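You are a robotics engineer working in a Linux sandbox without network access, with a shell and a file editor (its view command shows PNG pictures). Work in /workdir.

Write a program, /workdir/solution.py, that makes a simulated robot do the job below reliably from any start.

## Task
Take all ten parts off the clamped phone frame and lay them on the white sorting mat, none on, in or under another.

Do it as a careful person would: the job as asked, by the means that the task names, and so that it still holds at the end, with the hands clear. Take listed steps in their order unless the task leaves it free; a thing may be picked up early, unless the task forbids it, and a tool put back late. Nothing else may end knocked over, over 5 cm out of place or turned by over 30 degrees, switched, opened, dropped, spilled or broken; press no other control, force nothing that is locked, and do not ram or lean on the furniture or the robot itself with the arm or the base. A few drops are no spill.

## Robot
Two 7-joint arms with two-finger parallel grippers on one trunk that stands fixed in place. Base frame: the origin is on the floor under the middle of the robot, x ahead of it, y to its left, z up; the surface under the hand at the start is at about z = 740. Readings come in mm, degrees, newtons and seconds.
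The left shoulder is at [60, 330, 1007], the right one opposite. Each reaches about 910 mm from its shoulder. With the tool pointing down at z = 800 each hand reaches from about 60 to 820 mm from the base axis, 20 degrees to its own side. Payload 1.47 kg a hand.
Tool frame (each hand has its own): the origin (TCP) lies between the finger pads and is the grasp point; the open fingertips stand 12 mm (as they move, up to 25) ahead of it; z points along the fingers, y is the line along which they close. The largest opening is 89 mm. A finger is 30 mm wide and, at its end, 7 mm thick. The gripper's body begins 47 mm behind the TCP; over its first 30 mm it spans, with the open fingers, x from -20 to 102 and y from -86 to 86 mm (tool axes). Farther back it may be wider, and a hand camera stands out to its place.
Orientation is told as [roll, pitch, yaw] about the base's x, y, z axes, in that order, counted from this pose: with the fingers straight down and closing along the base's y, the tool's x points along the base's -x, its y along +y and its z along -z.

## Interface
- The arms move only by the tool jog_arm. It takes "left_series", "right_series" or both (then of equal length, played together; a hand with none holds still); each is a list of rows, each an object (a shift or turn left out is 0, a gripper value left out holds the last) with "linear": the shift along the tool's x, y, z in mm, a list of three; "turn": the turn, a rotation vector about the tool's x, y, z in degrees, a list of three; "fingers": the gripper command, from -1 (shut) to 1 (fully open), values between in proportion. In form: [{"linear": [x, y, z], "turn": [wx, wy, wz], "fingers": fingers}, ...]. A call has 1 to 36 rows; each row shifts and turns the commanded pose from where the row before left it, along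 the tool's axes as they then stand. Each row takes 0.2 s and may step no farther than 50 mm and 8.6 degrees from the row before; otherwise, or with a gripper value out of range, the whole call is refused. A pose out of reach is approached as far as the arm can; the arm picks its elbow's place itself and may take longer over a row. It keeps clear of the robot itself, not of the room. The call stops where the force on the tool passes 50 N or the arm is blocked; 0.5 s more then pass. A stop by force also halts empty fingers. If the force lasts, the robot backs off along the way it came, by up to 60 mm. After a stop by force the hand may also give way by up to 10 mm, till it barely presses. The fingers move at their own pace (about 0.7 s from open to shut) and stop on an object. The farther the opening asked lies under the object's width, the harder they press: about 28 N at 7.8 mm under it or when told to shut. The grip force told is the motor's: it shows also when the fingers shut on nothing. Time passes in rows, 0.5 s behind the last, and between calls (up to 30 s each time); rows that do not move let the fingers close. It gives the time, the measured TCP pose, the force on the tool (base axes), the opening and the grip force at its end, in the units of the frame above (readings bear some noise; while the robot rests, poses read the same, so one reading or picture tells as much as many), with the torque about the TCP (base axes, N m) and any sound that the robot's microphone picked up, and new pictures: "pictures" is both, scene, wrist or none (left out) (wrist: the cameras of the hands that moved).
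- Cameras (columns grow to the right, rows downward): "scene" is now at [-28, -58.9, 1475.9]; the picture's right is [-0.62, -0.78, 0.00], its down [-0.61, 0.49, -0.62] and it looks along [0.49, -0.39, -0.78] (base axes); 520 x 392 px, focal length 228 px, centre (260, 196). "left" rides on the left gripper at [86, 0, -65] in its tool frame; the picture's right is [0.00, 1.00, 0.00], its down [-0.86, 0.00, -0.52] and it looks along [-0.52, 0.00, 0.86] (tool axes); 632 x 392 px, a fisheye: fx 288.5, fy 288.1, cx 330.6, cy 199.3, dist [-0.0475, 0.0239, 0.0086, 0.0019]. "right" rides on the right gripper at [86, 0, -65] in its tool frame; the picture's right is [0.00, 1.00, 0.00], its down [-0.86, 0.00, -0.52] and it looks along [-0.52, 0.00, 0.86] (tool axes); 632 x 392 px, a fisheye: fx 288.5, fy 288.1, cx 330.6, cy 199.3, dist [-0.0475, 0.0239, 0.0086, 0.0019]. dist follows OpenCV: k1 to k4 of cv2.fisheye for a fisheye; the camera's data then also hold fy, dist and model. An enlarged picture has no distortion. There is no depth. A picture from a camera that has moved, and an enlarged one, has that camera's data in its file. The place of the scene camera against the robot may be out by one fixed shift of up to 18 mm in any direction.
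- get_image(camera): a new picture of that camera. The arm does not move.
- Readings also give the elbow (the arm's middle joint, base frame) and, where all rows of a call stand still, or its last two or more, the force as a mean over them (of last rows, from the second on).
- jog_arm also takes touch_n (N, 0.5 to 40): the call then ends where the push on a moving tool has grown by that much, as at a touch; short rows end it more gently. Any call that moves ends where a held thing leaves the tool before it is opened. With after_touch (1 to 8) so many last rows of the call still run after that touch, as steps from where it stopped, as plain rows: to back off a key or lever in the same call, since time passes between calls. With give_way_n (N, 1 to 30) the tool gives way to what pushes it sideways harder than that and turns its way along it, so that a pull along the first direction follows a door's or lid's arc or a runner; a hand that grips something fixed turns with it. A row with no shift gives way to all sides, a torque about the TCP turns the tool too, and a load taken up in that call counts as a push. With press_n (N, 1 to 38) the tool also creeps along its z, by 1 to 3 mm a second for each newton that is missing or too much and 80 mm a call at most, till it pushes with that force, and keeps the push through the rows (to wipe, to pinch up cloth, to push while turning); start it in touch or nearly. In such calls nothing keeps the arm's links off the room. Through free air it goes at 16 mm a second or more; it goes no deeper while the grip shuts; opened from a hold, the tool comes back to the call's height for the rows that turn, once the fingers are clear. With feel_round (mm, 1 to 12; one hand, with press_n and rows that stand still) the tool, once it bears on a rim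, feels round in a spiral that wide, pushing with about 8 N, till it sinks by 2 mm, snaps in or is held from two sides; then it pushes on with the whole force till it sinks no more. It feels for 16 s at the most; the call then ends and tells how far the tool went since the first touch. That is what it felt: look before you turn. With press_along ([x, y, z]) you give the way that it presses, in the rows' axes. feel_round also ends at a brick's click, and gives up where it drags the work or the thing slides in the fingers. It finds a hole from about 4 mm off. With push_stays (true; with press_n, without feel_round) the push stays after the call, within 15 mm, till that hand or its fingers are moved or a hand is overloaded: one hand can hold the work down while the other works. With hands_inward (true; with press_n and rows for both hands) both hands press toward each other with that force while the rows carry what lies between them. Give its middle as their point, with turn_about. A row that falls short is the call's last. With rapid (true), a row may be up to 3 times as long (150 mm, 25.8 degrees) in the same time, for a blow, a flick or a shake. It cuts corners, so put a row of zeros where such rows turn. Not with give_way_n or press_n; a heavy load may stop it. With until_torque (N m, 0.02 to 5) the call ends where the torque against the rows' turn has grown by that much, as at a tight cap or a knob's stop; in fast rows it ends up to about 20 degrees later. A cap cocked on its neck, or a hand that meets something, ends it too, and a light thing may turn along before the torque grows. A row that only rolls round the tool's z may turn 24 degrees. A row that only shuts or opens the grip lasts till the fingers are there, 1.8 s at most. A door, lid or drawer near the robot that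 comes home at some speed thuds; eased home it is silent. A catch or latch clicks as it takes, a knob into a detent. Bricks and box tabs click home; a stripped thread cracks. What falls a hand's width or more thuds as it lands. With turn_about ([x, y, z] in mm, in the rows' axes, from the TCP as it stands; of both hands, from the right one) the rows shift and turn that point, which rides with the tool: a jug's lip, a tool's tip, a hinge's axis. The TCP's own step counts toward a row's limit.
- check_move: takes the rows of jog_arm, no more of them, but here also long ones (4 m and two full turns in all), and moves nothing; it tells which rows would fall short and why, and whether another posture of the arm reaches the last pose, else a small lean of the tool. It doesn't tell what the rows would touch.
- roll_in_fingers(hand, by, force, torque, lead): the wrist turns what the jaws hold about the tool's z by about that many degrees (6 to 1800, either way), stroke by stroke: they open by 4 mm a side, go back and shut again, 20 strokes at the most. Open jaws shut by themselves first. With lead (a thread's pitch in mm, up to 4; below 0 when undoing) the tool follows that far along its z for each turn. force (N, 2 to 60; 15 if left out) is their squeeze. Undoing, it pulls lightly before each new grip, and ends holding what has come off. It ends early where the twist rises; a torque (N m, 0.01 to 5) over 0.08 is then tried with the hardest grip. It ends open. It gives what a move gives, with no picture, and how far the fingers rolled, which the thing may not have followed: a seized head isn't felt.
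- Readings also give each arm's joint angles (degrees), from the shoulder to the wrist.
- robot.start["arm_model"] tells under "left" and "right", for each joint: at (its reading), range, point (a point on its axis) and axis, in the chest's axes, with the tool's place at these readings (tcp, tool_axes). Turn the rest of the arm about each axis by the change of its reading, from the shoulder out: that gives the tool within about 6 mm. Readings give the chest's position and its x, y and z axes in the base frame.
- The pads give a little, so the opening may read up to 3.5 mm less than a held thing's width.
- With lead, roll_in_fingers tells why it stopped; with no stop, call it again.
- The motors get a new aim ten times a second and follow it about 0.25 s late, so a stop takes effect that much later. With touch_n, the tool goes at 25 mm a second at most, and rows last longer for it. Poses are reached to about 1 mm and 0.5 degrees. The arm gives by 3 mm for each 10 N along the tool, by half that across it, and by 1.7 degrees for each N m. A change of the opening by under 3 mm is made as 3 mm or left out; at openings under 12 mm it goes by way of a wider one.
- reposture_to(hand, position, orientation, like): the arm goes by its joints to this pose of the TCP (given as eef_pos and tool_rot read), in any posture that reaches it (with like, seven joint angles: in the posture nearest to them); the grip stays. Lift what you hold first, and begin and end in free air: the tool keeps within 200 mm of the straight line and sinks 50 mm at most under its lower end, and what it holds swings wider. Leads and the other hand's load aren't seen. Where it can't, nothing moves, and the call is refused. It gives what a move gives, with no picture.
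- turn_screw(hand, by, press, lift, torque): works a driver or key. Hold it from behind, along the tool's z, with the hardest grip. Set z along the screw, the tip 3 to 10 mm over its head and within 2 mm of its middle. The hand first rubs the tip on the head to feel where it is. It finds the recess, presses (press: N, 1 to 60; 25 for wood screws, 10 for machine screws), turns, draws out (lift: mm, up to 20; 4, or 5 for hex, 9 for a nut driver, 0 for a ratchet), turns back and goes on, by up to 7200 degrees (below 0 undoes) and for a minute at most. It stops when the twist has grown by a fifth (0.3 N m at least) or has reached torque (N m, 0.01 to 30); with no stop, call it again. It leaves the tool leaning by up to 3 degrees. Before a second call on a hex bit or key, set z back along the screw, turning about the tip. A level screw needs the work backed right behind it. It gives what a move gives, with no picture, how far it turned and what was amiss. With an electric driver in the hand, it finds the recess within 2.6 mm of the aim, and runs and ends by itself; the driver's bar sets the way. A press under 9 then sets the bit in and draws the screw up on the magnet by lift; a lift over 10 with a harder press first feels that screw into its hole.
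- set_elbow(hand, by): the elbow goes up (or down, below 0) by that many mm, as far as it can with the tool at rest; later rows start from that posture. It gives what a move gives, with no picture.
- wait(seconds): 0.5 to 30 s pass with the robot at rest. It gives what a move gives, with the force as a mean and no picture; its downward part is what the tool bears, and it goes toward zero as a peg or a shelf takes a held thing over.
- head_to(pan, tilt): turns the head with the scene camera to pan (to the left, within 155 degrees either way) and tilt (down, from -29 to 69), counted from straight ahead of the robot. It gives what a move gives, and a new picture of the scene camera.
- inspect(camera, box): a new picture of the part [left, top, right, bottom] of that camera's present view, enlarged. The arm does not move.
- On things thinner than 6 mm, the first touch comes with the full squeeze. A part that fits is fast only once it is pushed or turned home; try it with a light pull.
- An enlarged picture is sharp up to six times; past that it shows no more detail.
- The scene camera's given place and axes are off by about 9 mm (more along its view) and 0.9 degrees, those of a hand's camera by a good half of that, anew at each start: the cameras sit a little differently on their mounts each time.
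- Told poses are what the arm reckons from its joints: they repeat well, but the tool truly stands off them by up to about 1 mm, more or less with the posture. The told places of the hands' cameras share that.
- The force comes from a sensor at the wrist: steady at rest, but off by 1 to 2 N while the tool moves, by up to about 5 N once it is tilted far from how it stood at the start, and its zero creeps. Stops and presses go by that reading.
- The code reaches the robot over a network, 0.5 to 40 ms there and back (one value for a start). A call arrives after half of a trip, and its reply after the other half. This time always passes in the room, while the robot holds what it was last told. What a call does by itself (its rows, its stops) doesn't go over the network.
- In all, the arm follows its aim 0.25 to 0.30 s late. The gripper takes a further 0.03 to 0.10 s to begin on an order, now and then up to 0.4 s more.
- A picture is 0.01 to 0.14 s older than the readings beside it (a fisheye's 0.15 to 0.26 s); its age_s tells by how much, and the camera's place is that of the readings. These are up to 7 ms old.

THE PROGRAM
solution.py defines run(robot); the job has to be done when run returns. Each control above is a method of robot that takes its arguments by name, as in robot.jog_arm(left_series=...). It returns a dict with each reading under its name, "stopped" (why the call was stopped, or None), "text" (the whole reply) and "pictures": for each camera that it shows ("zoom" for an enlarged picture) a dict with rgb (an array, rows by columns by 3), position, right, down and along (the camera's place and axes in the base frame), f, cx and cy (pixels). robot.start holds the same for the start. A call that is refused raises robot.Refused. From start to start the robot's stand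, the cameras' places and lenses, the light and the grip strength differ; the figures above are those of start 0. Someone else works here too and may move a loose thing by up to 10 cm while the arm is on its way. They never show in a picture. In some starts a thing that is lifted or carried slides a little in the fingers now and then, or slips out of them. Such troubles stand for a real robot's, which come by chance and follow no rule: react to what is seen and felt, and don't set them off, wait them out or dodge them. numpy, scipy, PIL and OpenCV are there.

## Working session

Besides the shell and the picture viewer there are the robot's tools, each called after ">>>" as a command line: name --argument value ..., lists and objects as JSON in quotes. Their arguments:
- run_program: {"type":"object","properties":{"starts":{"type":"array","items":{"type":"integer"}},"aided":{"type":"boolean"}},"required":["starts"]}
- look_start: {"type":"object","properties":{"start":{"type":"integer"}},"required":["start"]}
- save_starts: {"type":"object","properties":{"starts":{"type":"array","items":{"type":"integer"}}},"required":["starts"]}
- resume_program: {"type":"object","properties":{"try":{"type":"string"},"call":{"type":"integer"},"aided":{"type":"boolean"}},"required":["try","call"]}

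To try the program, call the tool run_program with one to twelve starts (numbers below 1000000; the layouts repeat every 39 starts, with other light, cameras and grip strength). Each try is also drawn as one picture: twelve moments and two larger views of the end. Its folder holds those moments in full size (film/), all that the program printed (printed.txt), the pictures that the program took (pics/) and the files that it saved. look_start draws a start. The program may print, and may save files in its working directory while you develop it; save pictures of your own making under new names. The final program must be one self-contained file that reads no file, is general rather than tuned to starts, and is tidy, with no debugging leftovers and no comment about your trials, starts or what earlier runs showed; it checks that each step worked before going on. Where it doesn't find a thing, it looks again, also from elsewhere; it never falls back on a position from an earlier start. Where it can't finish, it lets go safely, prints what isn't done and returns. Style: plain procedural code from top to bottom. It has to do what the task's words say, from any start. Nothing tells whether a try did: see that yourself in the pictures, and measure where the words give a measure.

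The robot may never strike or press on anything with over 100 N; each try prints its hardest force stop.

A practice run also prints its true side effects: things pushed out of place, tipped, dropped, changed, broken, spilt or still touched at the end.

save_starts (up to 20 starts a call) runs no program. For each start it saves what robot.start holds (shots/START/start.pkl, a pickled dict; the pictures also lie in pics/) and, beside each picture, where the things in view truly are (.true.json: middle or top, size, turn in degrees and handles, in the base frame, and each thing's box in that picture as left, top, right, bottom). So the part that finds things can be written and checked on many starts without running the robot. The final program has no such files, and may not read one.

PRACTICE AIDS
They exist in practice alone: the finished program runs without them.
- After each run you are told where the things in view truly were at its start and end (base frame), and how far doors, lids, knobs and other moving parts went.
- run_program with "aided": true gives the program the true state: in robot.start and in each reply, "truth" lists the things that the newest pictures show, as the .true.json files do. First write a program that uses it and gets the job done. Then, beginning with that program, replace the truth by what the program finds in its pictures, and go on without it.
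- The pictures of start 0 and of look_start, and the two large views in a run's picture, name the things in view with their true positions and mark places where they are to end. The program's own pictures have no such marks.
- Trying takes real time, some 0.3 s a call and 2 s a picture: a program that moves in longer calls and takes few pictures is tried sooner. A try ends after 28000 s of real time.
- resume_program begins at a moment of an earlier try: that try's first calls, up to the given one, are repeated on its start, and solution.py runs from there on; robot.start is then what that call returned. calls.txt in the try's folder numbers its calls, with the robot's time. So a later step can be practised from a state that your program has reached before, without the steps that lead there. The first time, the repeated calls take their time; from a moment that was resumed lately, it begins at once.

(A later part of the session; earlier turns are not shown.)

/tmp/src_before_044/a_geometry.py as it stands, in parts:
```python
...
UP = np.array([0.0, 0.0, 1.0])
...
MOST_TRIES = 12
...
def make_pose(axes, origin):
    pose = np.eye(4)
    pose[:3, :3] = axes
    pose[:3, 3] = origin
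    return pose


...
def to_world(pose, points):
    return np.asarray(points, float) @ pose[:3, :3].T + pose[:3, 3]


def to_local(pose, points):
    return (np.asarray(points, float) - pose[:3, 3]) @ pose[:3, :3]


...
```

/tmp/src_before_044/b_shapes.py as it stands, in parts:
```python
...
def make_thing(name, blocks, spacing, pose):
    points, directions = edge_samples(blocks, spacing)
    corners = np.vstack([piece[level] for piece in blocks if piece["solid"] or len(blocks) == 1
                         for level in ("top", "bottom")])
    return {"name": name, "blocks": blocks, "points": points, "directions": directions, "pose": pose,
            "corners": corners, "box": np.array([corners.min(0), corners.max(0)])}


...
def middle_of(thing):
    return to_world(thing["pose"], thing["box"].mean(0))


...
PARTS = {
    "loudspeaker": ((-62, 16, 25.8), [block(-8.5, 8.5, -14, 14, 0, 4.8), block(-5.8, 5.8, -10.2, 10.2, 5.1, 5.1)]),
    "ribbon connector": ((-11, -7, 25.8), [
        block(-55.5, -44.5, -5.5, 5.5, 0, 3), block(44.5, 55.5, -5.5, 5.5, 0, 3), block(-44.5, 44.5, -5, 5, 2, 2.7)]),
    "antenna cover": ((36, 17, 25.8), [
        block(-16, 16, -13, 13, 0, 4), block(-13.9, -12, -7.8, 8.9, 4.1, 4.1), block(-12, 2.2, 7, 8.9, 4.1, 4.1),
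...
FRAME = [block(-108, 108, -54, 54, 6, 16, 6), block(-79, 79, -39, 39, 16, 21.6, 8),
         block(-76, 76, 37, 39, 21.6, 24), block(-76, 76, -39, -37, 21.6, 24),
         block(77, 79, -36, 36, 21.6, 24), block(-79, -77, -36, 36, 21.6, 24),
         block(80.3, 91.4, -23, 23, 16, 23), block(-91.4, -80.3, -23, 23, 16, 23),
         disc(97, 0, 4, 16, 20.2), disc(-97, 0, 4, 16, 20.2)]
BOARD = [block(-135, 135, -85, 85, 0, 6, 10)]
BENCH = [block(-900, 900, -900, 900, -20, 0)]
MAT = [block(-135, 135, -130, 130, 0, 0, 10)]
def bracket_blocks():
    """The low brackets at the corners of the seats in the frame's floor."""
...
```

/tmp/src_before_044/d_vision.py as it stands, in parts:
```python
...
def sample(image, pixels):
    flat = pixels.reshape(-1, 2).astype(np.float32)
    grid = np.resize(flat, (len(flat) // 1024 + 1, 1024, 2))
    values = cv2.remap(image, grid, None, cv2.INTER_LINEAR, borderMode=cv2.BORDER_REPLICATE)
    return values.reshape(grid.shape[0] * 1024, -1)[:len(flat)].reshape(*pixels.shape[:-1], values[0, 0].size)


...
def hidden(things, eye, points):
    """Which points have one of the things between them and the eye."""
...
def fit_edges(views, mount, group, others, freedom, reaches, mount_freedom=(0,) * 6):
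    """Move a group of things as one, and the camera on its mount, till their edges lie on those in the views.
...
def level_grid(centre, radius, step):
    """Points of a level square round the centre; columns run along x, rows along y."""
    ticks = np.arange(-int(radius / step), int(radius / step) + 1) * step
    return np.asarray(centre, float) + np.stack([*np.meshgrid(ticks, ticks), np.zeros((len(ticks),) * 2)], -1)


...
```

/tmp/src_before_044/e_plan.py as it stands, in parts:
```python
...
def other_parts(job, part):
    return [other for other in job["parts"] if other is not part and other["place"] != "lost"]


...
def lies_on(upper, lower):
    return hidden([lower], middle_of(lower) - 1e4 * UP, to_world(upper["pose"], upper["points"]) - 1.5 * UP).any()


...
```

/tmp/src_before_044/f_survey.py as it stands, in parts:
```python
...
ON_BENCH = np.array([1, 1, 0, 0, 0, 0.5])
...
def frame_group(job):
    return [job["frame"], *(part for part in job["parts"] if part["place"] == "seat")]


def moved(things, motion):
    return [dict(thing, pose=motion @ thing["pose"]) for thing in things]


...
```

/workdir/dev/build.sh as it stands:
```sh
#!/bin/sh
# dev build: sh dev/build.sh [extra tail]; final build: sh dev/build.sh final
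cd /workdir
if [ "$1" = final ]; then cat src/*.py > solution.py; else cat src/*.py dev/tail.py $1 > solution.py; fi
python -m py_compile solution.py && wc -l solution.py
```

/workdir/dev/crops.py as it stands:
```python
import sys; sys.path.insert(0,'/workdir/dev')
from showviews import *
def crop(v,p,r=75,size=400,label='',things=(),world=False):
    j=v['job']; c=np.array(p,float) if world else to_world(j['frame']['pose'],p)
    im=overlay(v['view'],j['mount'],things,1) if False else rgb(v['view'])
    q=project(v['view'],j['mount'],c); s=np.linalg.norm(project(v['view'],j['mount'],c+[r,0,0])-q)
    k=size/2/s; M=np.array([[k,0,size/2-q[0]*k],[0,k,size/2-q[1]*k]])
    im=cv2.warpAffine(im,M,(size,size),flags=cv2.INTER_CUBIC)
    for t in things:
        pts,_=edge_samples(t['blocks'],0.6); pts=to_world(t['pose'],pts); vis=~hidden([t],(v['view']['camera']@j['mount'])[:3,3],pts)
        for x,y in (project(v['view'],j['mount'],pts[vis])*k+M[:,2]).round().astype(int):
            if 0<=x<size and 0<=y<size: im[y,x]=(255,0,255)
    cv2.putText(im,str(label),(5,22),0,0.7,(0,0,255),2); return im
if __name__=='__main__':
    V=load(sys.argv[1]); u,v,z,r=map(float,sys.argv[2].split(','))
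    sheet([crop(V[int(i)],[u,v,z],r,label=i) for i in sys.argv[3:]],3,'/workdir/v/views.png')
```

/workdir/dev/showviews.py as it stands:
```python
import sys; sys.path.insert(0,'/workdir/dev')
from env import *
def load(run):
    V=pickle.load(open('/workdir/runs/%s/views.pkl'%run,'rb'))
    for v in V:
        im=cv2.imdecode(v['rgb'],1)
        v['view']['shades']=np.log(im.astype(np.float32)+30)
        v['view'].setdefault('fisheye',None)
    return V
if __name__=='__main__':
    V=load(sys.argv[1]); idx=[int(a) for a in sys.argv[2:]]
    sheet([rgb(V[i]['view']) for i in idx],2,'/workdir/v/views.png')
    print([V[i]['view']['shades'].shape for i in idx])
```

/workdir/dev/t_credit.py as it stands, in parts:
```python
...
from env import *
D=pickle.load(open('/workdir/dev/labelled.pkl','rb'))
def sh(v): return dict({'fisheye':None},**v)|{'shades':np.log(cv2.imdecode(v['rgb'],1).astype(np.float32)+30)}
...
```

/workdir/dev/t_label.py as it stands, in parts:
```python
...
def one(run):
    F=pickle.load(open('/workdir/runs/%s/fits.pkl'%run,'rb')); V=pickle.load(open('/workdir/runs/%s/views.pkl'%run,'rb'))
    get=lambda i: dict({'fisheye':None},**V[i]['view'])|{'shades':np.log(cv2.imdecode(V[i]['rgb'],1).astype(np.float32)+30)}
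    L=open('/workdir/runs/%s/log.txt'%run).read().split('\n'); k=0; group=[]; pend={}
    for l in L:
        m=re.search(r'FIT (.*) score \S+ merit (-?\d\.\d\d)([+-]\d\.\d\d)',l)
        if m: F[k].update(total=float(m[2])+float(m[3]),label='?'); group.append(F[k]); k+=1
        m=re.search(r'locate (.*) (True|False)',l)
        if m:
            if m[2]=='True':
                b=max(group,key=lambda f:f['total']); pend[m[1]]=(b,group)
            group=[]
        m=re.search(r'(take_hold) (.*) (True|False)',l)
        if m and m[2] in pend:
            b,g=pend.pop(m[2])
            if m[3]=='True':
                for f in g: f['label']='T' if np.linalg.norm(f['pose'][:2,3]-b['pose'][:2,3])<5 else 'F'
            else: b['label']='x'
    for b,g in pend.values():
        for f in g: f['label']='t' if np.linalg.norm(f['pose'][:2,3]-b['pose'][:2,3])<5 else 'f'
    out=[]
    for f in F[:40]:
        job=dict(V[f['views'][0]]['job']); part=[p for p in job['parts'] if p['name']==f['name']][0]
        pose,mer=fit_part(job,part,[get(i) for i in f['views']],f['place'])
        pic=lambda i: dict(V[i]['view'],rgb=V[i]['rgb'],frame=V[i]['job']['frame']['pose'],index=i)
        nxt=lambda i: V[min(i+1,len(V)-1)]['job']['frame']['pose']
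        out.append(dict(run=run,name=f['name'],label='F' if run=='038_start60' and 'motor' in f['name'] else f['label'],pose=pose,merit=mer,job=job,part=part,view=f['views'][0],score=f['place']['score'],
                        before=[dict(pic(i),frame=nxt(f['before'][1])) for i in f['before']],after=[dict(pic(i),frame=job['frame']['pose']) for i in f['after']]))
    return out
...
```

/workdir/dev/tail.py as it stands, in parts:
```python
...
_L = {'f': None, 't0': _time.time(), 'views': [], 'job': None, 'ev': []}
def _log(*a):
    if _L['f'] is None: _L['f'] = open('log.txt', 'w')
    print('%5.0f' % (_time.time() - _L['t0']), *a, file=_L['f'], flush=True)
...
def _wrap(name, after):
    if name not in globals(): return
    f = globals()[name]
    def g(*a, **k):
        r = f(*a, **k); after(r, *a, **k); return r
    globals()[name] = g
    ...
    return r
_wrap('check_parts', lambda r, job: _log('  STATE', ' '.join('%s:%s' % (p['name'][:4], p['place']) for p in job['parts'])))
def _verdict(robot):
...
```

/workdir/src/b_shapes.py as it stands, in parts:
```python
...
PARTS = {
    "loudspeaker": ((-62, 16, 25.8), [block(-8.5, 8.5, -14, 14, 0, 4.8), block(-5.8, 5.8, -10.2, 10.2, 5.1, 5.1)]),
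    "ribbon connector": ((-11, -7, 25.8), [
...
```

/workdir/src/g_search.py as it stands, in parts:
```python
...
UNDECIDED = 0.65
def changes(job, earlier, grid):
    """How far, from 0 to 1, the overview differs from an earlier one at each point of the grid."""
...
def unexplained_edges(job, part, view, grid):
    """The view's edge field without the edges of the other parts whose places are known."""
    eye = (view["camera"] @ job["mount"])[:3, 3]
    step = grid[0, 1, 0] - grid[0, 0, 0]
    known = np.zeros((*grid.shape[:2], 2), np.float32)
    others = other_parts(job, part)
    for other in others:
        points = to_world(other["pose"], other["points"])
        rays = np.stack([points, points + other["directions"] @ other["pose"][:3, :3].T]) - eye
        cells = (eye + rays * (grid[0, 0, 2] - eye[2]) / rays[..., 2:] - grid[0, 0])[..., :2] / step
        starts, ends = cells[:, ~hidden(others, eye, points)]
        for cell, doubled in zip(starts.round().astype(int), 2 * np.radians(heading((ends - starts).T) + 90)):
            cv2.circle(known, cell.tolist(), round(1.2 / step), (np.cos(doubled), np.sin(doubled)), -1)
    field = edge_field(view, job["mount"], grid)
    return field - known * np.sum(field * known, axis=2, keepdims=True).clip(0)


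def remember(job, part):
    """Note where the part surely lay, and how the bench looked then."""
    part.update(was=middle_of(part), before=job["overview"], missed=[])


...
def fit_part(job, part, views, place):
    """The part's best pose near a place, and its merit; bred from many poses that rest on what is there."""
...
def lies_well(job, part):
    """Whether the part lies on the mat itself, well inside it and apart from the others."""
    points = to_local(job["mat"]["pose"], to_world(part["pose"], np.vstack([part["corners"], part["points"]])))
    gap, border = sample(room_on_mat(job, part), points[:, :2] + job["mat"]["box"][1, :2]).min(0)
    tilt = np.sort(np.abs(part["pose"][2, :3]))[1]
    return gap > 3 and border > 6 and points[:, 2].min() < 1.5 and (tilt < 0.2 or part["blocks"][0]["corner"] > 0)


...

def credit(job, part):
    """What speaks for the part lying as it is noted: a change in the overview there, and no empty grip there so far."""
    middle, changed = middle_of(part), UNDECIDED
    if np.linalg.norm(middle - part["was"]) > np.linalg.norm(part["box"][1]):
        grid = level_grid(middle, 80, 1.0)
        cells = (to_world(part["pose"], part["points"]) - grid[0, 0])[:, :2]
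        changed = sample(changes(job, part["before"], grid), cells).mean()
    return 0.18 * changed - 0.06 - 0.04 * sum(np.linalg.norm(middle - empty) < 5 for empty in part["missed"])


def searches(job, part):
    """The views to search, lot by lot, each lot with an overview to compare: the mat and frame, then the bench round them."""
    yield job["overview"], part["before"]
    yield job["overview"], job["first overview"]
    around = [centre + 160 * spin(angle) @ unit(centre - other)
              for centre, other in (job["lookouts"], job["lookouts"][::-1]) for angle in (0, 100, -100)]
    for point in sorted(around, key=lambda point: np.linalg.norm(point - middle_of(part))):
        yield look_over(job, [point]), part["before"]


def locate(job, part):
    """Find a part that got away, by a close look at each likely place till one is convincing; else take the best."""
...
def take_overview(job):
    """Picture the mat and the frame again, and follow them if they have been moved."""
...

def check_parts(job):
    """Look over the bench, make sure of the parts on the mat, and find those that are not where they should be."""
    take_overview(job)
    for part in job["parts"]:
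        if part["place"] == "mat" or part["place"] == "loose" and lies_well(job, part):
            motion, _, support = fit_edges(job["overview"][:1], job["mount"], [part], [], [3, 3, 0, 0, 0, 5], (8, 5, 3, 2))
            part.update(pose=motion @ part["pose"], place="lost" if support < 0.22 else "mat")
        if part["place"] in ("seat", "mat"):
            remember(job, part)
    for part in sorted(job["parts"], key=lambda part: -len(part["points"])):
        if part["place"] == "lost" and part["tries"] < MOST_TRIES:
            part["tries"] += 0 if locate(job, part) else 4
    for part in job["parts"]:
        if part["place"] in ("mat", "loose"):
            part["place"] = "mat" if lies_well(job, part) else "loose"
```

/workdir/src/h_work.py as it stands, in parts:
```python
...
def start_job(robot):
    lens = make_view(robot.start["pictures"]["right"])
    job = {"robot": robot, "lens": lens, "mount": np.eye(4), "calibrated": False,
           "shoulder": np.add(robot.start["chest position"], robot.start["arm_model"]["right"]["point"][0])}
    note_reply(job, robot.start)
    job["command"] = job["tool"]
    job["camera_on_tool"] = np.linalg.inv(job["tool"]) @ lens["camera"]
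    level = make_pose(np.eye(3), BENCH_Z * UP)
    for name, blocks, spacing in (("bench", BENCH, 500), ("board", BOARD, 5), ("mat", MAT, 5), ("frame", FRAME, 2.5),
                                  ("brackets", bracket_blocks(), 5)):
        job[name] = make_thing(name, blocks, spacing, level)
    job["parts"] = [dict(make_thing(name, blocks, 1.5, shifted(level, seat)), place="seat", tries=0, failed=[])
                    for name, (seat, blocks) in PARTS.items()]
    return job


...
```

```bash
cd /workdir && awk '$1>=794 && $1<=830' runs/045_start43/log.txt | cut -c1-150 | head -20; awk '$1>=804 && $1<=1530' runs/045_start43/log.txt | grep "FIT\|fit louds" | cut -c1-112 | sed 's/score //; s/merit //; s/  */ /g; s/loudspeaker//' | awk '{split($4,a,/[+-]/); t=a[1]+substr($4,length(a[1])+1); if (t>0.09 || $2=="fit") print}' | head -20; python dev/crops.py 045_start43 -55,12,28,35 12 13 14 132 135 136
```

```text
  794 PLAN loudspeaker loose m4.9 ov3.8 slack3.0 bears1 w17.2 (0, 0, 8) y [ 1.    0.03 -0.02] tcp [-53.56  22.13  54.52] spot [ 243.53 -100.29    5.1 
  797    jog t824 n9 o37.2 tcp [-51.75  16.08  85.2 ] miss [ 0.47 -1.08  1.31] low 57.9 w37.2 g0 F [-0.5, -0.4, 0.0] q [ 25  60  28  56 -24  58   2] e
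  799    view 132
  799    refit loudspeaker 1 d [0.47 0.5 ] -0.3 s0.45
  799   aim_at loudspeaker True
  800    open 23.2 -> 23.1 grip 0.1 F [-0.6, -0.6, 0.0] tcp [-53.16  16.65  84.5 ]
  801    jog t829 n3 t6.0 tcp [-52.66  21.67  61.5 ] miss [-0.3  -0.25  0.27] low 33.7 w23.1 g0 F [-0.2, -0.5, 0.1] q [ 26  64  26  53 -25  58   2] el
  803    jog t831 n9 t1.5 tcp [-53.36  22.24  55.  ] miss [0.36 0.41 2.28] low 27.2 w23.1 g0 F [-0.1, -0.5, 0.6] q [ 26  65  26  52 -25  58   2] el 10
  803   lower_fingers loudspeaker True
  804    open 0 -> 0.0 grip 20.5 F [-0.4, 0.5, 3.0] tcp [-58.17  23.94  62.6 ]
  804   take_hold loudspeaker False
  805    open 23.2 -> 22.8 grip 0.0 F [-0.8, -0.7, 0.5] tcp [-52.94  22.52  55.  ]
  806    jog t834 n3  tcp [-52.52  18.13  79.7 ] miss [-0.32 -0.36 -0.36] low 51.8 w22.8 g0 F [-0.1, -0.7, 0.1] q [ 26  61  27  55 -24  58   2] el 110
  808    jog t838 n9 o88.9 tcp [257.   -80.88 183.  ] miss [-0.72  1.19 -0.01] low 165.5 w88.8 g0 F [-0.3, -0.2, 0.4] q [  1  42  19  75 -18  42  10] 
  810    view 133
  811    jog t841 n7 o88.9 tcp [ -4.38 -24.81 217.8 ] miss [-0.47  0.99 -0.32] low 203.4 w88.8 g0 F [-0.2, -0.6, 0.2] q [ 22  47  26  56 -20  73   8] 
  813    view 134
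  813    fit mat 1 d [ 0.69 -0.62  0.  ] [0.   0.   0.01] mount [-3.07 -3.62 -0.46] [0.19 0.53 0.18] s0.55
  813    refit frame 6 d [ 1.03 -0.26] -0.1 s0.50
  813    fit antenna cover 1 d [ 0.07 -0.23  0.  ] [ 0.    0.   -0.02] mount [-3.07 -3.62 -0.46] [0.19 0.53 0.18] s0.77
 843 FIT  0.22 0.07+0.02 at [-54. 13. 27.4] up [ 0.02 0.02 -1. ] yaw -179 v 138
 886 FIT  0.20 0.03+0.07 at [-62.9 46.9 19.4] up [ 0.01 -0.01 -1. ] yaw -90 v 147
 954 FIT  0.22 0.02+0.08 at [-45.7 47.1 18.5] up [ 0.01 0.03 -1. ] yaw -90 v 163
 966 FIT  0.22 0.02+0.08 at [-26.7 47.1 19.2] up [-0.04 -0. -1. ] yaw 90 v 166
 979 FIT  0.21 0.04+0.09 at [46.5 46.7 17.8] up [ 0. -0. -1.] yaw -90 v 169
 1007 FIT  0.22 0.04+0.09 at [ 7.6 47.1 18.7] up [ 0.01 0. -1. ] yaw -90 v 176
 1020 FIT  0.22 0.03+0.09 at [-4.9 47.2 18.5] up [-0.01 0.02 -1. ] yaw -90 v 179
 1032 FIT  0.21 0.02+0.09 at [62.9 46.7 19.4] up [-0.06 0.07 -1. ] yaw -91 v 182
 1047 FIT  0.25 0.02+0.07 at [-15.6 -47.8 18.7] up [ 0.01 -0.01 -1. ] yaw 90 v 186
 1059 FIT  0.25 0.01+0.10 at [-64.6 -46.5 18.9] up [-0.09 0.05 -0.99] yaw 90 v 189
 1070 FIT  0.23 0.00+0.10 at [ 22.1 -47.6 18. ] up [ 0.01 0.04 -1. ] yaw 90 v 192
 1110 FIT  0.06 0.06+0.12 at [257.9 -50.6 11.3] up [ 0.98 -0.15 -0.16] yaw -128 v 202
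 1132 FIT  0.06 0.14+0.12 at [240.8 -51.6 11.3] up [0.93 0.25 0.28] yaw -135 v 208
 1170 FIT  0.21 0.06+0.12 at [196.7 -50.9 10.4] up [0.95 0.14 0.29] yaw 64 v 217
 1193 FIT  0.16 0.02+0.12 at [254.9 -50.7 16. ] up [-0.71 0.71 0. ] yaw 167 v 223
 1208 FIT  0.16 0.03+0.07 at [ 63.6 -40.5 32. ] up [ 0.95 0.24 -0.21] yaw -50 v 226
 1361 FIT  0.16 0.08+0.12 at [246.7 -53.3 12.6] up [-0.87 0.39 0.3 ] yaw -34 v 268
 1372 FIT  0.16 0.08+0.12 at [229.9 -53.5 9.4] up [ 0.98 0.02 -0.17] yaw 102 v 271
 1444 FIT  0.15 0.04+0.08 at [62.9 47.3 19.7] up [-0.02 -0.03 -1. ] yaw 90 v 291
 1528 FIT  0.11 0.04+0.06 at [34. 47.4 19.9] up [ 0. -0.05 -1. ] yaw 90 v 313bash:  8311 Killed                     python dev/crops.py 045_start43 -55,12,28,35 12 13 14 132 135 136
```

View /workdir/v/views.png

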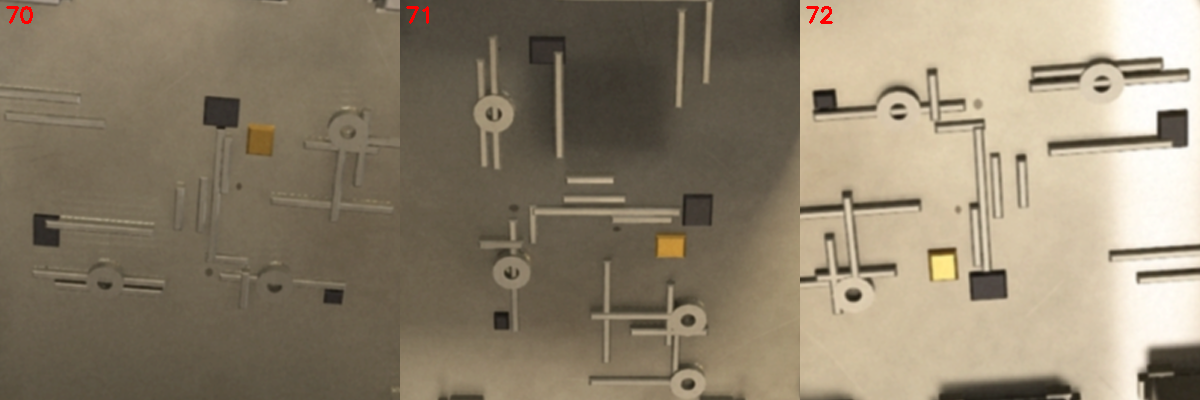

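```bash
cd /workdir && python - <<'E'
p='dev/showviews.py'; s=open(p).read()
a=s.index('def load('); b=s.index("if __name__")
s=s[:a]+'''class _Lazy(list):
    def __getitem__(self,i):
        v=list.__getitem__(self,i)
        return dict(v,view=dict({'fisheye':None},**v['view'])|{'shades':np.log(cv2.imdecode(v['rgb'],1).astype(np.float32)+30)})
def load(run): return _Lazy(pickle.load(open('/workdir/runs/%s/views.pkl'%run,'rb')))
'''+s[b:]
open(p,'w').write(s)
E
python dev/crops.py 045_start43 -55,12,28,35 12 13 14 138 139 140
```

```text
(no output)
```

View /workdir/v/views.png

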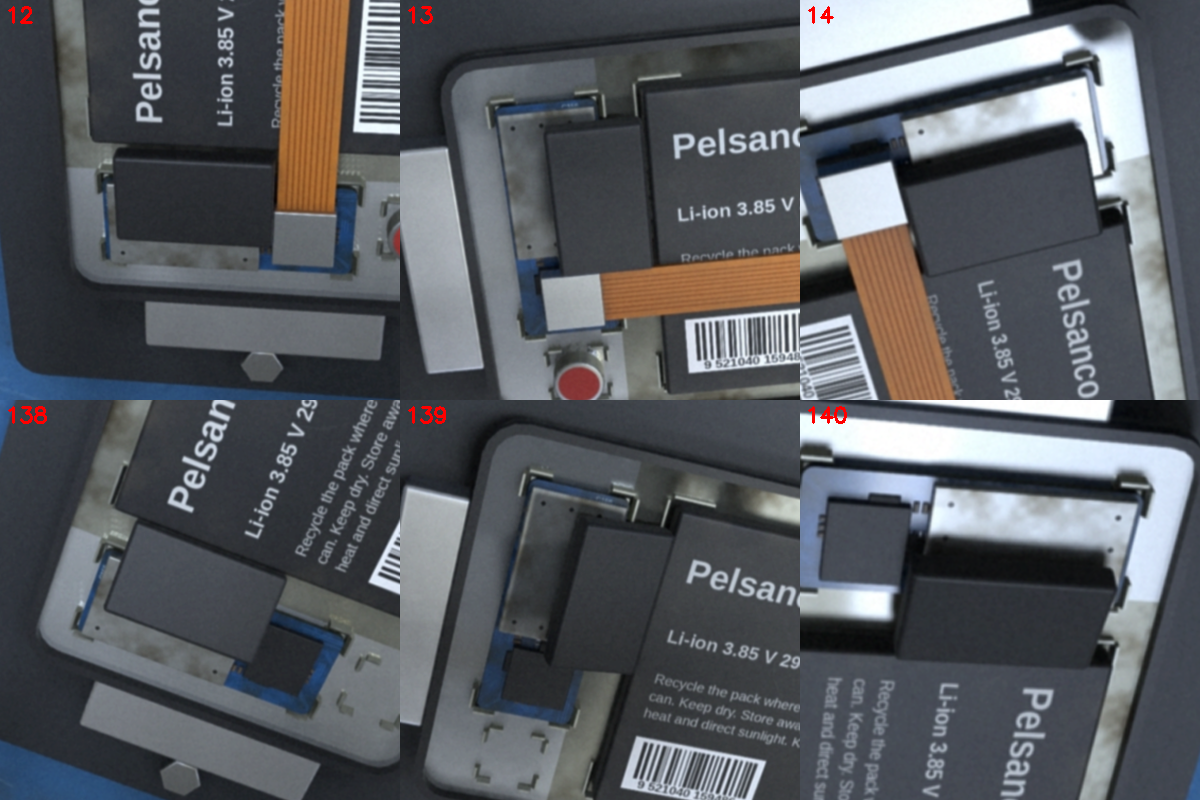

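```bash
cd /workdir && python dev/crops.py 045_start43 -30,0,28,70 104 113 128 132 134 137; python - <<'E'
import cv2; im=cv2.imread('/workdir/v/views.png'); cv2.imwrite('/workdir/v/views.png',cv2.resize(im,None,fx=0.8,fy=0.8,interpolation=cv2.INTER_AREA))
E
```

```text
(no output)
```

View /workdir/v/views.png

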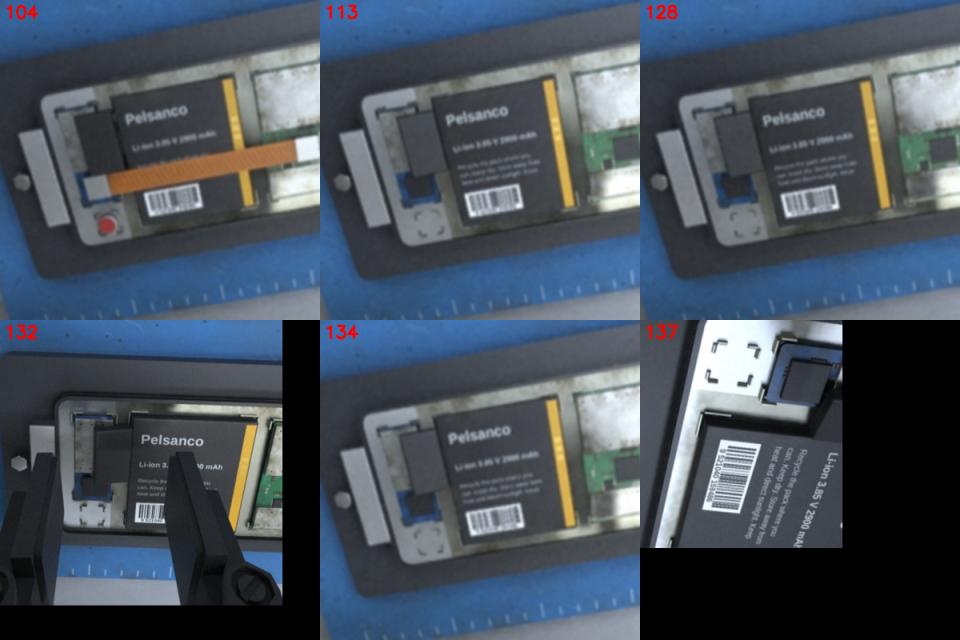

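```bash
cd /workdir; cat > dev/t_seat.py <<'E'
import sys; sys.path.insert(0,'/workdir/dev')
from showviews import *
import re,collections
R=collections.defaultdict(list)
for run in sys.argv[1:]:
    V=load(run); L=open('/workdir/runs/%s/log.txt'%run).read().split('\n')
    idx=[int(L[i-2].split()[-1]) for i,l in enumerate(L) if 'refit frame' in l and 'fit mat' in L[i-1]]
    for i in idx:
        v=V[i]; job=v['job']
        if any(p['place'] in('lost','loose') for p in job['parts']): continue
        group=moved(frame_group(job),job['skew'])
        motion=fit_edges([v['view']],job['mount'],group,[],2*ON_BENCH,(10,6,4,3,2))[0]
        group=moved(group,motion)
        for p in job['parts']:
            q=dict(p,pose=group[0]['pose']@make_pose(np.eye(3),PARTS[p['name']][0]))
            others=[g for g in group if g['name']!=p['name']]
            if any(lies_on(o,q) for o in others[1:]): continue
            s=fit_edges([v['view']],job['mount'],[q],others,0.3*ON_BENCH,(2,))[2]
            R[p['name'],p['place']].append(s)
for n in PARTS:
    a,b=np.array(R[n,'seat'] or [9]),np.array(R[n,'mat'] or [9])
    print('%-17s seat n%d'%(n,len(a)),np.percentile(a,[0,5,50]),' gone',np.percentile(b,[50,95,100]))
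E
python dev/t_seat.py $(ls runs | grep "^035\|^042\|^029")
```

```text
loudspeaker       seat n1 [9. 9. 9.]  gone [0.35 0.51 0.54]
ribbon connector  seat n18 [0.62 0.66 0.74]  gone [0.15 0.28 0.32]
antenna cover     seat n36 [0.5  0.56 0.63]  gone [0.13 0.43 0.47]
battery           seat n39 [0.68 0.69 0.72]  gone [0.1  0.15 0.15]
main board        seat n43 [0.46 0.49 0.57]  gone [0.14 0.19 0.2 ]
charging board    seat n141 [0.4  0.43 0.55]  gone [0.22 0.25 0.28]
vibration motor   seat n84 [0.35 0.38 0.54]  gone [0.14 0.2  0.22]
large camera      seat n101 [0.53 0.54 0.7 ]  gone [0.13 0.19 0.19]
small camera      seat n121 [0.38 0.44 0.59]  gone [0.2  0.29 0.31]
earpiece          seat n139 [0.62 0.64 0.7 ]  gone [0.18 0.31 0.33]
```

```bash
cd /workdir && awk '$1>=633 && $1<=657' runs/045_start43/log.txt | cut -c1-150 | head -20; python dev/crops.py 045_start43 -58,-15,26,35 110 111; python - <<'E'
import cv2; im=cv2.imread('/workdir/v/views.png'); cv2.imwrite('/workdir/v/views.png',im[:,:800])
E
```

```text
  633 PLAN vibration motor seat m3.3 ov2.9 slack1.2 bears1 w10.0 (0, 0, 22) y [1. 0. 0.] tcp [-62.   -22.87  51.43] spot [ 321.72 -111.78    0.  ]
  636    jog t658 n4 o30.0 tcp [-61.57 -34.71  81.  ] miss [-0.11 -0.43  1.04] low 52.2 w30.4 g0 F [0.1, -0.4, 0.2] q [ 52  40 -15  94  24  26 -23] el
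  637    view 111
  638    refit frame 9 d [-0.73  0.25] 0.0 s0.54
  638   aim_at vibration motor True
  639    open 12.4 -> 12.3 grip 0.1 F [0.2, -0.2, 0.1] tcp [-61.22 -35.42  80.2 ]
  640    jog t662 n3 t6.0 tcp [-62.05 -25.86  56.5 ] miss [ 0.87  0.05 -0.11] low 27.5 w12.3 g0 F [-0.3, -0.5, 0.2] q [ 51  44 -14  92  25  25 -23] el
  641    jog t664 n1  tcp [-62.53 -24.66  56.9 ] miss [ 0.06  0.53 -0.24] low 27.9 w12.3 g0 F [-0.1, -0.3, 0.1] q [ 52  44 -14  91  25  25 -23] el 118
  642    jog t664 n1  tcp [-61.76 -25.02  56.8 ] miss [ 0.1  -0.01 -0.29] low 27.8 w12.3 g0 F [-0.1, -0.4, 0.3] q [ 51  44 -14  92  25  25 -23] el 118
  644    jog t667 n8 t1.5 tcp [-61.74 -22.9   51.4 ] miss [ 0.14 -0.04  1.18] low 22.4 w12.7 g0 F [0.2, -0.6, 0.5] q [ 51  45 -13  91  25  25 -23] el 
  644   lower_fingers vibration motor True
  646    open 7.5 -> 9.6 grip 18.8 F [2.3, -1.2, 0.2] tcp [-61.1  -23.26  51.4 ]
  649    jog t669 n5 t3.5 tcp [-62.09 -23.25  53.3 ] miss [ 2.25  0.37 -4.59] low 24.3 w9.6 g20 F [-0.8, -1.5, 3.2] q [ 51  45 -13  91  24  25 -23] el
  649   take_hold vibration motor True
  651    jog t671 n3  tcp [-61.74 -23.32  68.4 ] miss [ 0.77  0.64 -1.73] low 39.4 w9.6 g19 F [-0.2, -0.4, -0.4] q [ 52  43 -14  91  24  26 -22] el 11
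  656   LET GO vibration motor u 199
  657    open 17.0 -> 17.6 grip 0.0 F [-0.3, -0.3, -0.1] tcp [230.95 -87.45  68.8 ]
  657    jog t677 n2  tcp [231.18 -92.54  80.7 ] miss [ 0.38 -0.75  0.91] low 51.6 w17.6 g0 F [0.1, -0.2, 0.2] q [ 19  48  -8  78  28  38 -51] el 1167
```

View /workdir/v/views.png

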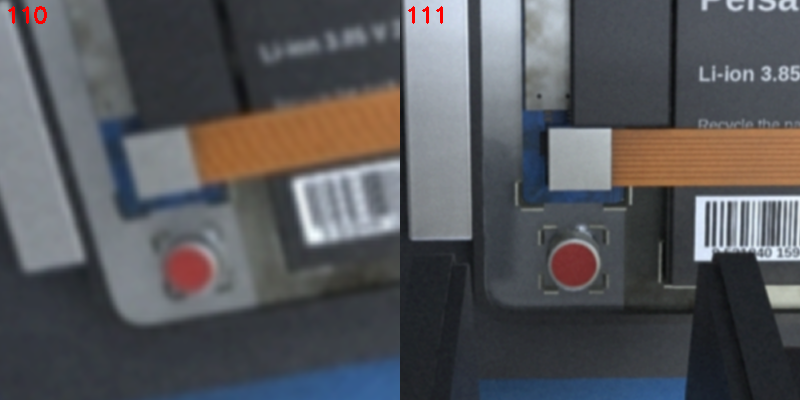

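```bash
cd /workdir && python - <<'E'
p='src/g_search.py'; s=open(p).read()
s=s.replace('''    """The view's edge field without the edges of the other parts whose places are known."""''','''    """The view's edge field without the edges of the other things whose places are known."""''')
s=s.replace('''    others = other_parts(job, part)
    for other in others:
        points = to_world(other["pose"], other["points"])''','''    others = [job["mat"], job["board"], job["frame"], *other_parts(job, part)]
    for other in others:
        points = to_world(other["pose"], other["points"])''')
a=s.index('def credit('); b=s.index('def searches(')
s=s[:a]+'''def change_at(job, part):
    """How far the overview has changed where the part is noted to lie, since its place was last sure."""
    grid = level_grid(middle_of(part), 80, 1.0)
    cells = (to_world(part["pose"], part["points"]) - grid[0, 0])[:, :2]
    return sample(changes(job, part["before"], grid), cells).mean()


def credit(job, part):
    """What speaks for the part lying as it is noted: a change in the overview there, and no empty grip there so far."""
    middle = middle_of(part)
    changed = change_at(job, part) if np.linalg.norm(middle - part["was"]) > np.linalg.norm(part["box"][1]) else UNDECIDED
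    return 0.18 * changed - 0.06 - 0.04 * sum(np.linalg.norm(middle - empty) < 5 for empty in part["missed"])


'''+s[b:]
a=s.index('def check_parts(')
s=s[:a]+'''def has_left_seat(job, part):
    """Whether the overview has changed at the seat of a part that nothing covers, and no longer shows it there."""
    others = other_parts(job, part)
    if any(lies_on(other, part) for other in others) or change_at(job, part) < 0.6:
        return False
    seen, *around = moved([part, job["frame"], *others], job["skew"])
    return fit_edges(job["overview"][1:], job["mount"], [seen], around, 0.3 * ON_BENCH, (2,))[2] < 0.33


def check_parts(job):
    """Look over the bench, make sure of each part's place, and find those that are not where they should be."""
    take_overview(job)
    for part in job["parts"]:
        if part["place"] == "mat" or part["place"] == "loose" and lies_well(job, part):
            motion, _, support = fit_edges(job["overview"][:1], job["mount"], [part], [], [3, 3, 0, 0, 0, 5], (8, 5, 3, 2))
            part.update(pose=motion @ part["pose"], place="lost" if support < 0.22 else "mat")
    for part in sorted(job["parts"], key=lambda part: (part["place"] != "lost", -len(part["points"]))):
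        if part["place"] == "seat" and has_left_seat(job, part):
            part["place"] = "lost"
        if part["place"] in ("seat", "mat"):
            remember(job, part)
        elif part["place"] == "lost" and part["tries"] < MOST_TRIES:
            part["tries"] += 0 if locate(job, part) else 4
    for part in job["parts"]:
        if part["place"] in ("mat", "loose"):
            part["place"] = "mat" if lies_well(job, part) else "loose"
'''
open(p,'w').write(s)
p='src/h_work.py'; s=open(p).read()
s=s.replace('''(("bench", BENCH, 500), ("board", BOARD, 5), ("mat", MAT, 5), ("frame", FRAME, 2.5),
                                  ("brackets", bracket_blocks(), 5)):''','''(("bench", BENCH, 500), ("board", BOARD, 2.5), ("mat", MAT, 2.5), ("frame", FRAME, 2.5),
                                  ("brackets", bracket_blocks(), 5)):''')
open(p,'w').write(s)
p='src/e_plan.py'; s=open(p).read()
s=s.replace('''    return hidden([lower], middle_of(lower) - 1e4 * UP, to_world(upper["pose"], upper["points"]) - 1.5 * UP).any()
''','''    inner = upper["points"] - np.sign(upper["points"] - upper["box"].mean(0))
    return hidden([lower], middle_of(lower) - 1e4 * UP, to_world(upper["pose"], inner) - 1.5 * UP).any()
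''')
open(p,'w').write(s)
E
cat > dev/t_known.py <<'E'
import sys; sys.path.insert(0,'/workdir/dev')
from showviews import *
from multiprocessing import Pool
D=pickle.load(open('/workdir/dev/labelled.pkl','rb'))
def fresh(job):
    job=dict(job)
    for n,b in (('board',BOARD),('mat',MAT)): job[n]=make_thing(n,b,2.5,job[n]['pose'])
    return job
def one(run):
    F=pickle.load(open('/workdir/runs/%s/fits.pkl'%run,'rb')); V=load(run); out=[]
    old={d['view']:d for d in D if d['run']==run}
    for f in F:
        d=old.get(f['views'][0])
        if d is None and not (run=='045_start43' and f['merit']>0.065): continue
        if d is not None and d['label']=='?' : continue
        job=fresh(V[f['views'][0]]['job']); part=[p for p in job['parts'] if p['name']==f['name']][0]
        pose,mer=fit_part(job,part,[V[i]['view'] for i in f['views']],f['place'])
        a,b=(to_local(job['frame']['pose'],middle_of(dict(part,pose=q))) for q in ((d or f)['pose'],pose))
        out.append(((d or {}).get('label','-'),run,f['name'][:6].replace(' ','_'),f['views'][0],(d or f)['merit'],mer,np.linalg.norm(a-b),a.round()))
    return out
if __name__=='__main__':
    with Pool(2) as p: R=sum(p.map(one,['045_start43']+sorted({d['run'] for d in D}),1),[])
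    pickle.dump(R,open('/workdir/dev/known.pkl','wb'))
E
OMP_NUM_THREADS=1 python dev/t_known.py; python - <<'E'
import pickle,numpy as np
R=pickle.load(open('/workdir/dev/known.pkl','rb'))
f=lambda r:'%s %s %s v%d %.2f>%.2f d%.1f %s'%(r[0],r[1][:3]+r[1][9:],*r[2:])
T=[r for r in R if r[0] in 'Tt']; print('true',len(T),'mean loss %.3f'%np.mean([r[4]-r[5] for r in T]))
for r in T:
    if r[4]-r[5]>0.03 or r[6]>1: print(f(r))
for r in R:
    if r[0]=='-' and r[3]<400: print(f(r))
E
```

```text
true 95 mean loss 0.007
T 0278 main_b v48 0.14>0.20 d3.0 [113. -18.  19.]
T 0279 earpie v108 0.28>0.21 d0.1 [128.   9.   8.]
T 03343 ribbon v21 0.23>0.15 d1.3 [ 74. -31.  26.]
T 03343 vibrat v45 0.14>0.12 d5.8 [-16. -42.  20.]
T 03343 batter v93 0.31>0.28 d0.5 [67. -2. 28.]
T 03343 chargi v111 0.22>0.17 d0.2 [ 72. -14.  25.]
T 03346 main_b v54 0.22>0.19 d0.0 [67. -2. 30.]
T 03346 chargi v93 0.28>0.24 d0.3 [172. -45.   2.]
T 03348 main_b v42 0.16>0.11 d0.3 [63. -2. 30.]
t 03348 vibrat v146 0.31>0.25 d0.2 [ 71. -32.  24.]
T 03448 vibrat v36 0.25>0.21 d0.3 [ 64. -32.  24.]
T 04220 main_b v24 0.22>0.16 d0.0 [65. -8. 30.]
- 04543 loudsp v12 0.10>0.10 d0.2 [-55.  12.  29.]
- 04543 antenn v105 0.26>0.24 d0.3 [127. -15.   8.]
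- 04543 vibrat v114 0.18>0.18 d0.1 [198. -85.   2.]
- 04543 large_ v120 0.26>0.25 d0.1 [154.   7.   4.]
- 04543 small_ v129 0.16>0.16 d0.4 [273. -54.   6.]
- 04543 loudsp v138 0.07>0.07 d0.3 [-54.  13.  27.]
- 04543 loudsp v208 0.14>0.14 d0.0 [241. -52.  11.]
- 04543 loudsp v268 0.08>0.03 d4.4 [247. -53.  13.]
- 04543 loudsp v271 0.08>0.08 d1.4 [230. -54.   9.]
- 04543 loudsp v310 0.07>-0.05 d18.7 [ 26. -42.  30.]
- 04543 ribbon v319 0.16>0.04 d4.7 [-10. -39.  21.]
- 04543 ribbon v322 0.13>0.03 d6.1 [-19. -39.  26.]
- 04543 ribbon v328 0.11>-0.01 d4.3 [ -9. -38.  27.]
- 04543 ribbon v334 0.09>0.01 d2.1 [ 40. -41.  22.]
- 04543 ribbon v337 0.11>0.01 d3.4 [ 29. -40.  21.]
- 04543 ribbon v340 0.11>0.02 d6.4 [ 17. -38.  28.]
- 04543 ribbon v343 0.17>-0.01 d20.5 [ 9. 39. 23.]
- 04543 earpie v352 0.27>0.27 d0.1 [221. -31.   3.]
- 04543 ribbon v358 0.14>0.03 d7.0 [-1. 55. 19.]
- 04543 batter v364 0.31>0.30 d0.2 [87. -7. 26.]
- 04543 main_b v373 0.22>0.20 d0.1 [ 75. -22.  26.]
- 04543 chargi v382 0.12>0.13 d0.5 [-62.   7.  25.]
- 04543 chargi v388 0.12>0.13 d0.8 [-62.   7.  24.]
```

```bash
cd /workdir && python - <<'E'
p='dev/tail.py'; s=open(p).read()
s=s.replace("_wrap('check_parts',","_wrap('has_left_seat', lambda r, job, part: r and (_log('LEFT SEAT', part['name']), _L['ev'].append('left:' + part['name'][:5])))\n_wrap('check_parts',")
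open(p,'w').write(s)
E
sh dev/build.sh dev/x_drop.py; rm -rf runs/043_start*/pics; df -h /workdir | tail -1
```

```text
1455 solution.py
/dev/vda        252G  7.2G   74G   9% /
```

>>> run_program --starts '[43,49,52,56]' --aided true

```text
start 43: the program ran to its end; ended at 1308 s after 767 calls; force stops 0; side effects: none; picture: runs/046_start43/film.png
truly, at the start (base frame, mm): white sorting mat top [858.0, -132.0, 740.0], turned 135.0 degrees; blue charging board middle [618.0, 140.0, 764.0], turned -45.0 degrees; vibration motor middle [594.0, 116.0, 764.0], turned -45.0 degrees; green main board middle [682.0, 66.0, 764.0], turned -45.0 degrees; earpiece middle [704.0, 44.0, 764.0], turned -45.0 degrees; large camera module middle [720.0, 59.0, 765.0], turned -45.0 degrees; black pouch battery middle [645.0, 103.0, 764.0], turned -45.0 degrees; orange ribbon connector middle [644.0, 94.0, 768.0], turned -45.0 degrees; loudspeaker module middle [624.0, 146.0, 768.0], turned -45.0 degrees; antenna cover middle [694.0, 78.0, 768.0], turned -45.0 degrees; clamped phone frame middle [657.0, 91.0, 755.0], turned -45.0 degrees; blue work board middle [653.0, 88.0, 743.0], turned -45.0 degrees
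truly, at the end (base frame, mm): 
All ten parts lie apart on the mat.
no truth
locate:louds+ locate:ribbo+ locate:anten+ locate:vibra+ locate:large+ locate:small+ locate:earpi+ locate:batte+ locate:main + locate:charg+ 1265s

start 49: the program ran to its end; ended at 825 s after 482 calls; force stops 0; side effects: none; picture: runs/046_start49/film.png
truly, at the start (base frame, mm): white sorting mat top [414.0, -550.0, 740.0], turned 90.0 degrees; blue charging board middle [436.0, -188.0, 764.0], turned -90.0 degrees; vibration motor middle [402.0, -188.0, 764.0], turned -90.0 degrees; green main board middle [429.0, -286.0, 764.0], turned -90.0 degrees; earpiece middle [429.0, -317.0, 764.0], turned -90.0 degrees; small camera module middle [408.0, -317.0, 765.0], turned -90.0 degrees; large camera module middle [451.0, -317.0, 765.0], turned -90.0 degrees; black pouch battery middle [429.0, -233.0, 764.0], turned -90.0 degrees; orange ribbon connector middle [422.0, -239.0, 768.0], turned -90.0 degrees; loudspeaker module middle [445.0, -188.0, 768.0], turned -90.0 degrees; antenna cover middle [446.0, -286.0, 768.0], turned -90.0 degrees; clamped phone frame middle [429.0, -250.0, 755.0], turned -90.0 degrees; blue work board middle [424.0, -250.0, 743.0], turned -90.0 degrees
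truly, at the end (base frame, mm): white sorting mat top [414.0, -550.0, 740.0], turned 90.0 degrees; blue charging board middle [399.0, -556.0, 741.0], turned -180.0 degrees; vibration motor middle [320.0, -597.0, 742.0], turned -63.0 degrees; green main board middle [487.0, -604.0, 741.0], turned -90.0 degrees; earpiece middle [324.0, -517.0, 742.0], turned 129.0 degrees; small camera module middle [360.0, -588.0, 743.0], turned 180.0 degrees; large camera module middle [415.0, -613.0, 744.0], turned 91.0 degrees; black pouch battery middle [473.0, -521.0, 743.0], turned 122.0 degrees; orange ribbon connector middle [463.0, -653.0, 742.0], turned -180.0 degrees; loudspeaker module middle [319.0, -644.0, 742.0], turned -180.0 degrees; antenna cover middle [367.0, -637.0, 742.0], turned -90.0 degrees; clamped phone frame middle [426.0, -250.0, 755.0], turned -90.0 degrees; blue work board middle [424.0, -250.0, 743.0], turned -90.0 degrees
All ten parts lie apart on the mat.
TRUE 10 seen; off: []
locate:louds+ locate:ribbo+ locate:anten+ locate:batte+ locate:main + locate:vibra+ locate:large+ locate:small+ locate:earpi+ locate:charg+ 885s

start 52: the program ran to its end; ended at 2830 s after 1624 calls; force stops 0; side effects: none; picture: runs/046_start52/film.png
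truly, at the start (base frame, mm): white sorting mat top [788.0, -202.0, 740.0], turned 135.0 degrees; blue charging board middle [547.0, 69.0, 764.0], turned -45.0 degrees; vibration motor middle [523.0, 45.0, 764.0], turned -45.0 degrees; green main board middle [612.0, -5.0, 764.0], turned -45.0 degrees; earpiece middle [634.0, -27.0, 764.0], turned -45.0 degrees; large camera module middle [649.0, -11.0, 765.0], turned -45.0 degrees; black pouch battery middle [574.0, 33.0, 764.0], turned -45.0 degrees; orange ribbon connector middle [573.0, 23.0, 768.0], turned -45.0 degrees; loudspeaker module middle [554.0, 76.0, 768.0], turned -45.0 degrees; antenna cover middle [624.0, 7.0, 768.0], turned -45.0 degrees; clamped phone frame middle [586.0, 20.0, 755.0], turned -45.0 degrees; blue work board middle [583.0, 17.0, 743.0], turned -45.0 degrees
truly, at the end (base frame, mm): white sorting mat top [788.0, -202.0, 740.0], turned 135.0 degrees; blue charging board middle [787.0, -88.0, 741.0], turned -45.0 degrees; vibration motor middle [772.0, -229.0, 742.0], turned -42.0 degrees; green main board middle [804.0, -196.0, 741.0], turned 45.0 degrees; earpiece middle [792.0, -263.0, 742.0], turned -135.0 degrees; small camera module middle [739.0, -201.0, 743.0], turned 25.0 degrees; large camera module middle [662.0, -217.0, 746.0], turned 166.0 degrees; black pouch battery middle [731.0, -144.0, 743.0], turned 135.0 degrees; orange ribbon connector middle [820.0, -304.0, 742.0], turned 45.0 degrees; loudspeaker module middle [719.0, -226.0, 742.0], turned -113.0 degrees; antenna cover middle [757.0, -296.0, 742.0], turned 135.0 degrees; clamped phone frame middle [581.0, 16.0, 755.0], turned -44.0 degrees; blue work board middle [583.0, 17.0, 743.0], turned -45.0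 degrees
All ten parts lie apart on the mat.
TRUE 10 seen; off: []
locate:louds+ locate:ribbo+ locate:anten+ locate:batte+ left:small locate:small+ left:earpi locate:earpi+ locate:vibra+ take_hold:small locate:small+ take_hold:small locate:small+ locate:main + locate:large+ take_hold:small locate:small+ locate:small+ take_hold:earpi locate:earpi+ locate:earpi+ locate:charg+ 2482s

start 56: the program ran to its end; ended at 3978 s after 2289 calls; force stops 0; side effects: none; picture: runs/046_start56/film.png
truly, at the start (base frame, mm): white sorting mat top [823.0, -167.0, 740.0], turned 135.0 degrees; blue charging board middle [583.0, 105.0, 764.0], turned -45.0 degrees; green main board middle [647.0, 30.0, 764.0], turned -45.0 degrees; large camera module middle [684.0, 24.0, 765.0], turned -45.0 degrees; black pouch battery middle [610.0, 68.0, 764.0], turned -45.0 degrees; orange ribbon connector middle [609.0, 59.0, 768.0], turned -45.0 degrees; loudspeaker module middle [589.0, 111.0, 768.0], turned -45.0 degrees; antenna cover middle [659.0, 42.0, 768.0], turned -45.0 degrees; clamped phone frame middle [622.0, 56.0, 755.0], turned -45.0 degrees; blue work board middle [618.0, 52.0, 743.0], turned -45.0 degrees
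truly, at the end (base frame, mm): 
All ten parts lie apart on the mat.
no truth
locate:louds+ locate:ribbo+ locate:anten+ locate:batte+ left:small locate:small+ left:earpi locate:earpi+ locate:vibra+ take_hold:small locate:small+ take_hold:small locate:small+ take_hold:small locate:small+ take_hold:small locate:small+ lower_fingers:main  locate:main + locate:main + locate:small+ locate:large+ locate:small+ take_hold:earpi locate:earpi+ locate:earpi+ locate:charg+ 3411s
```

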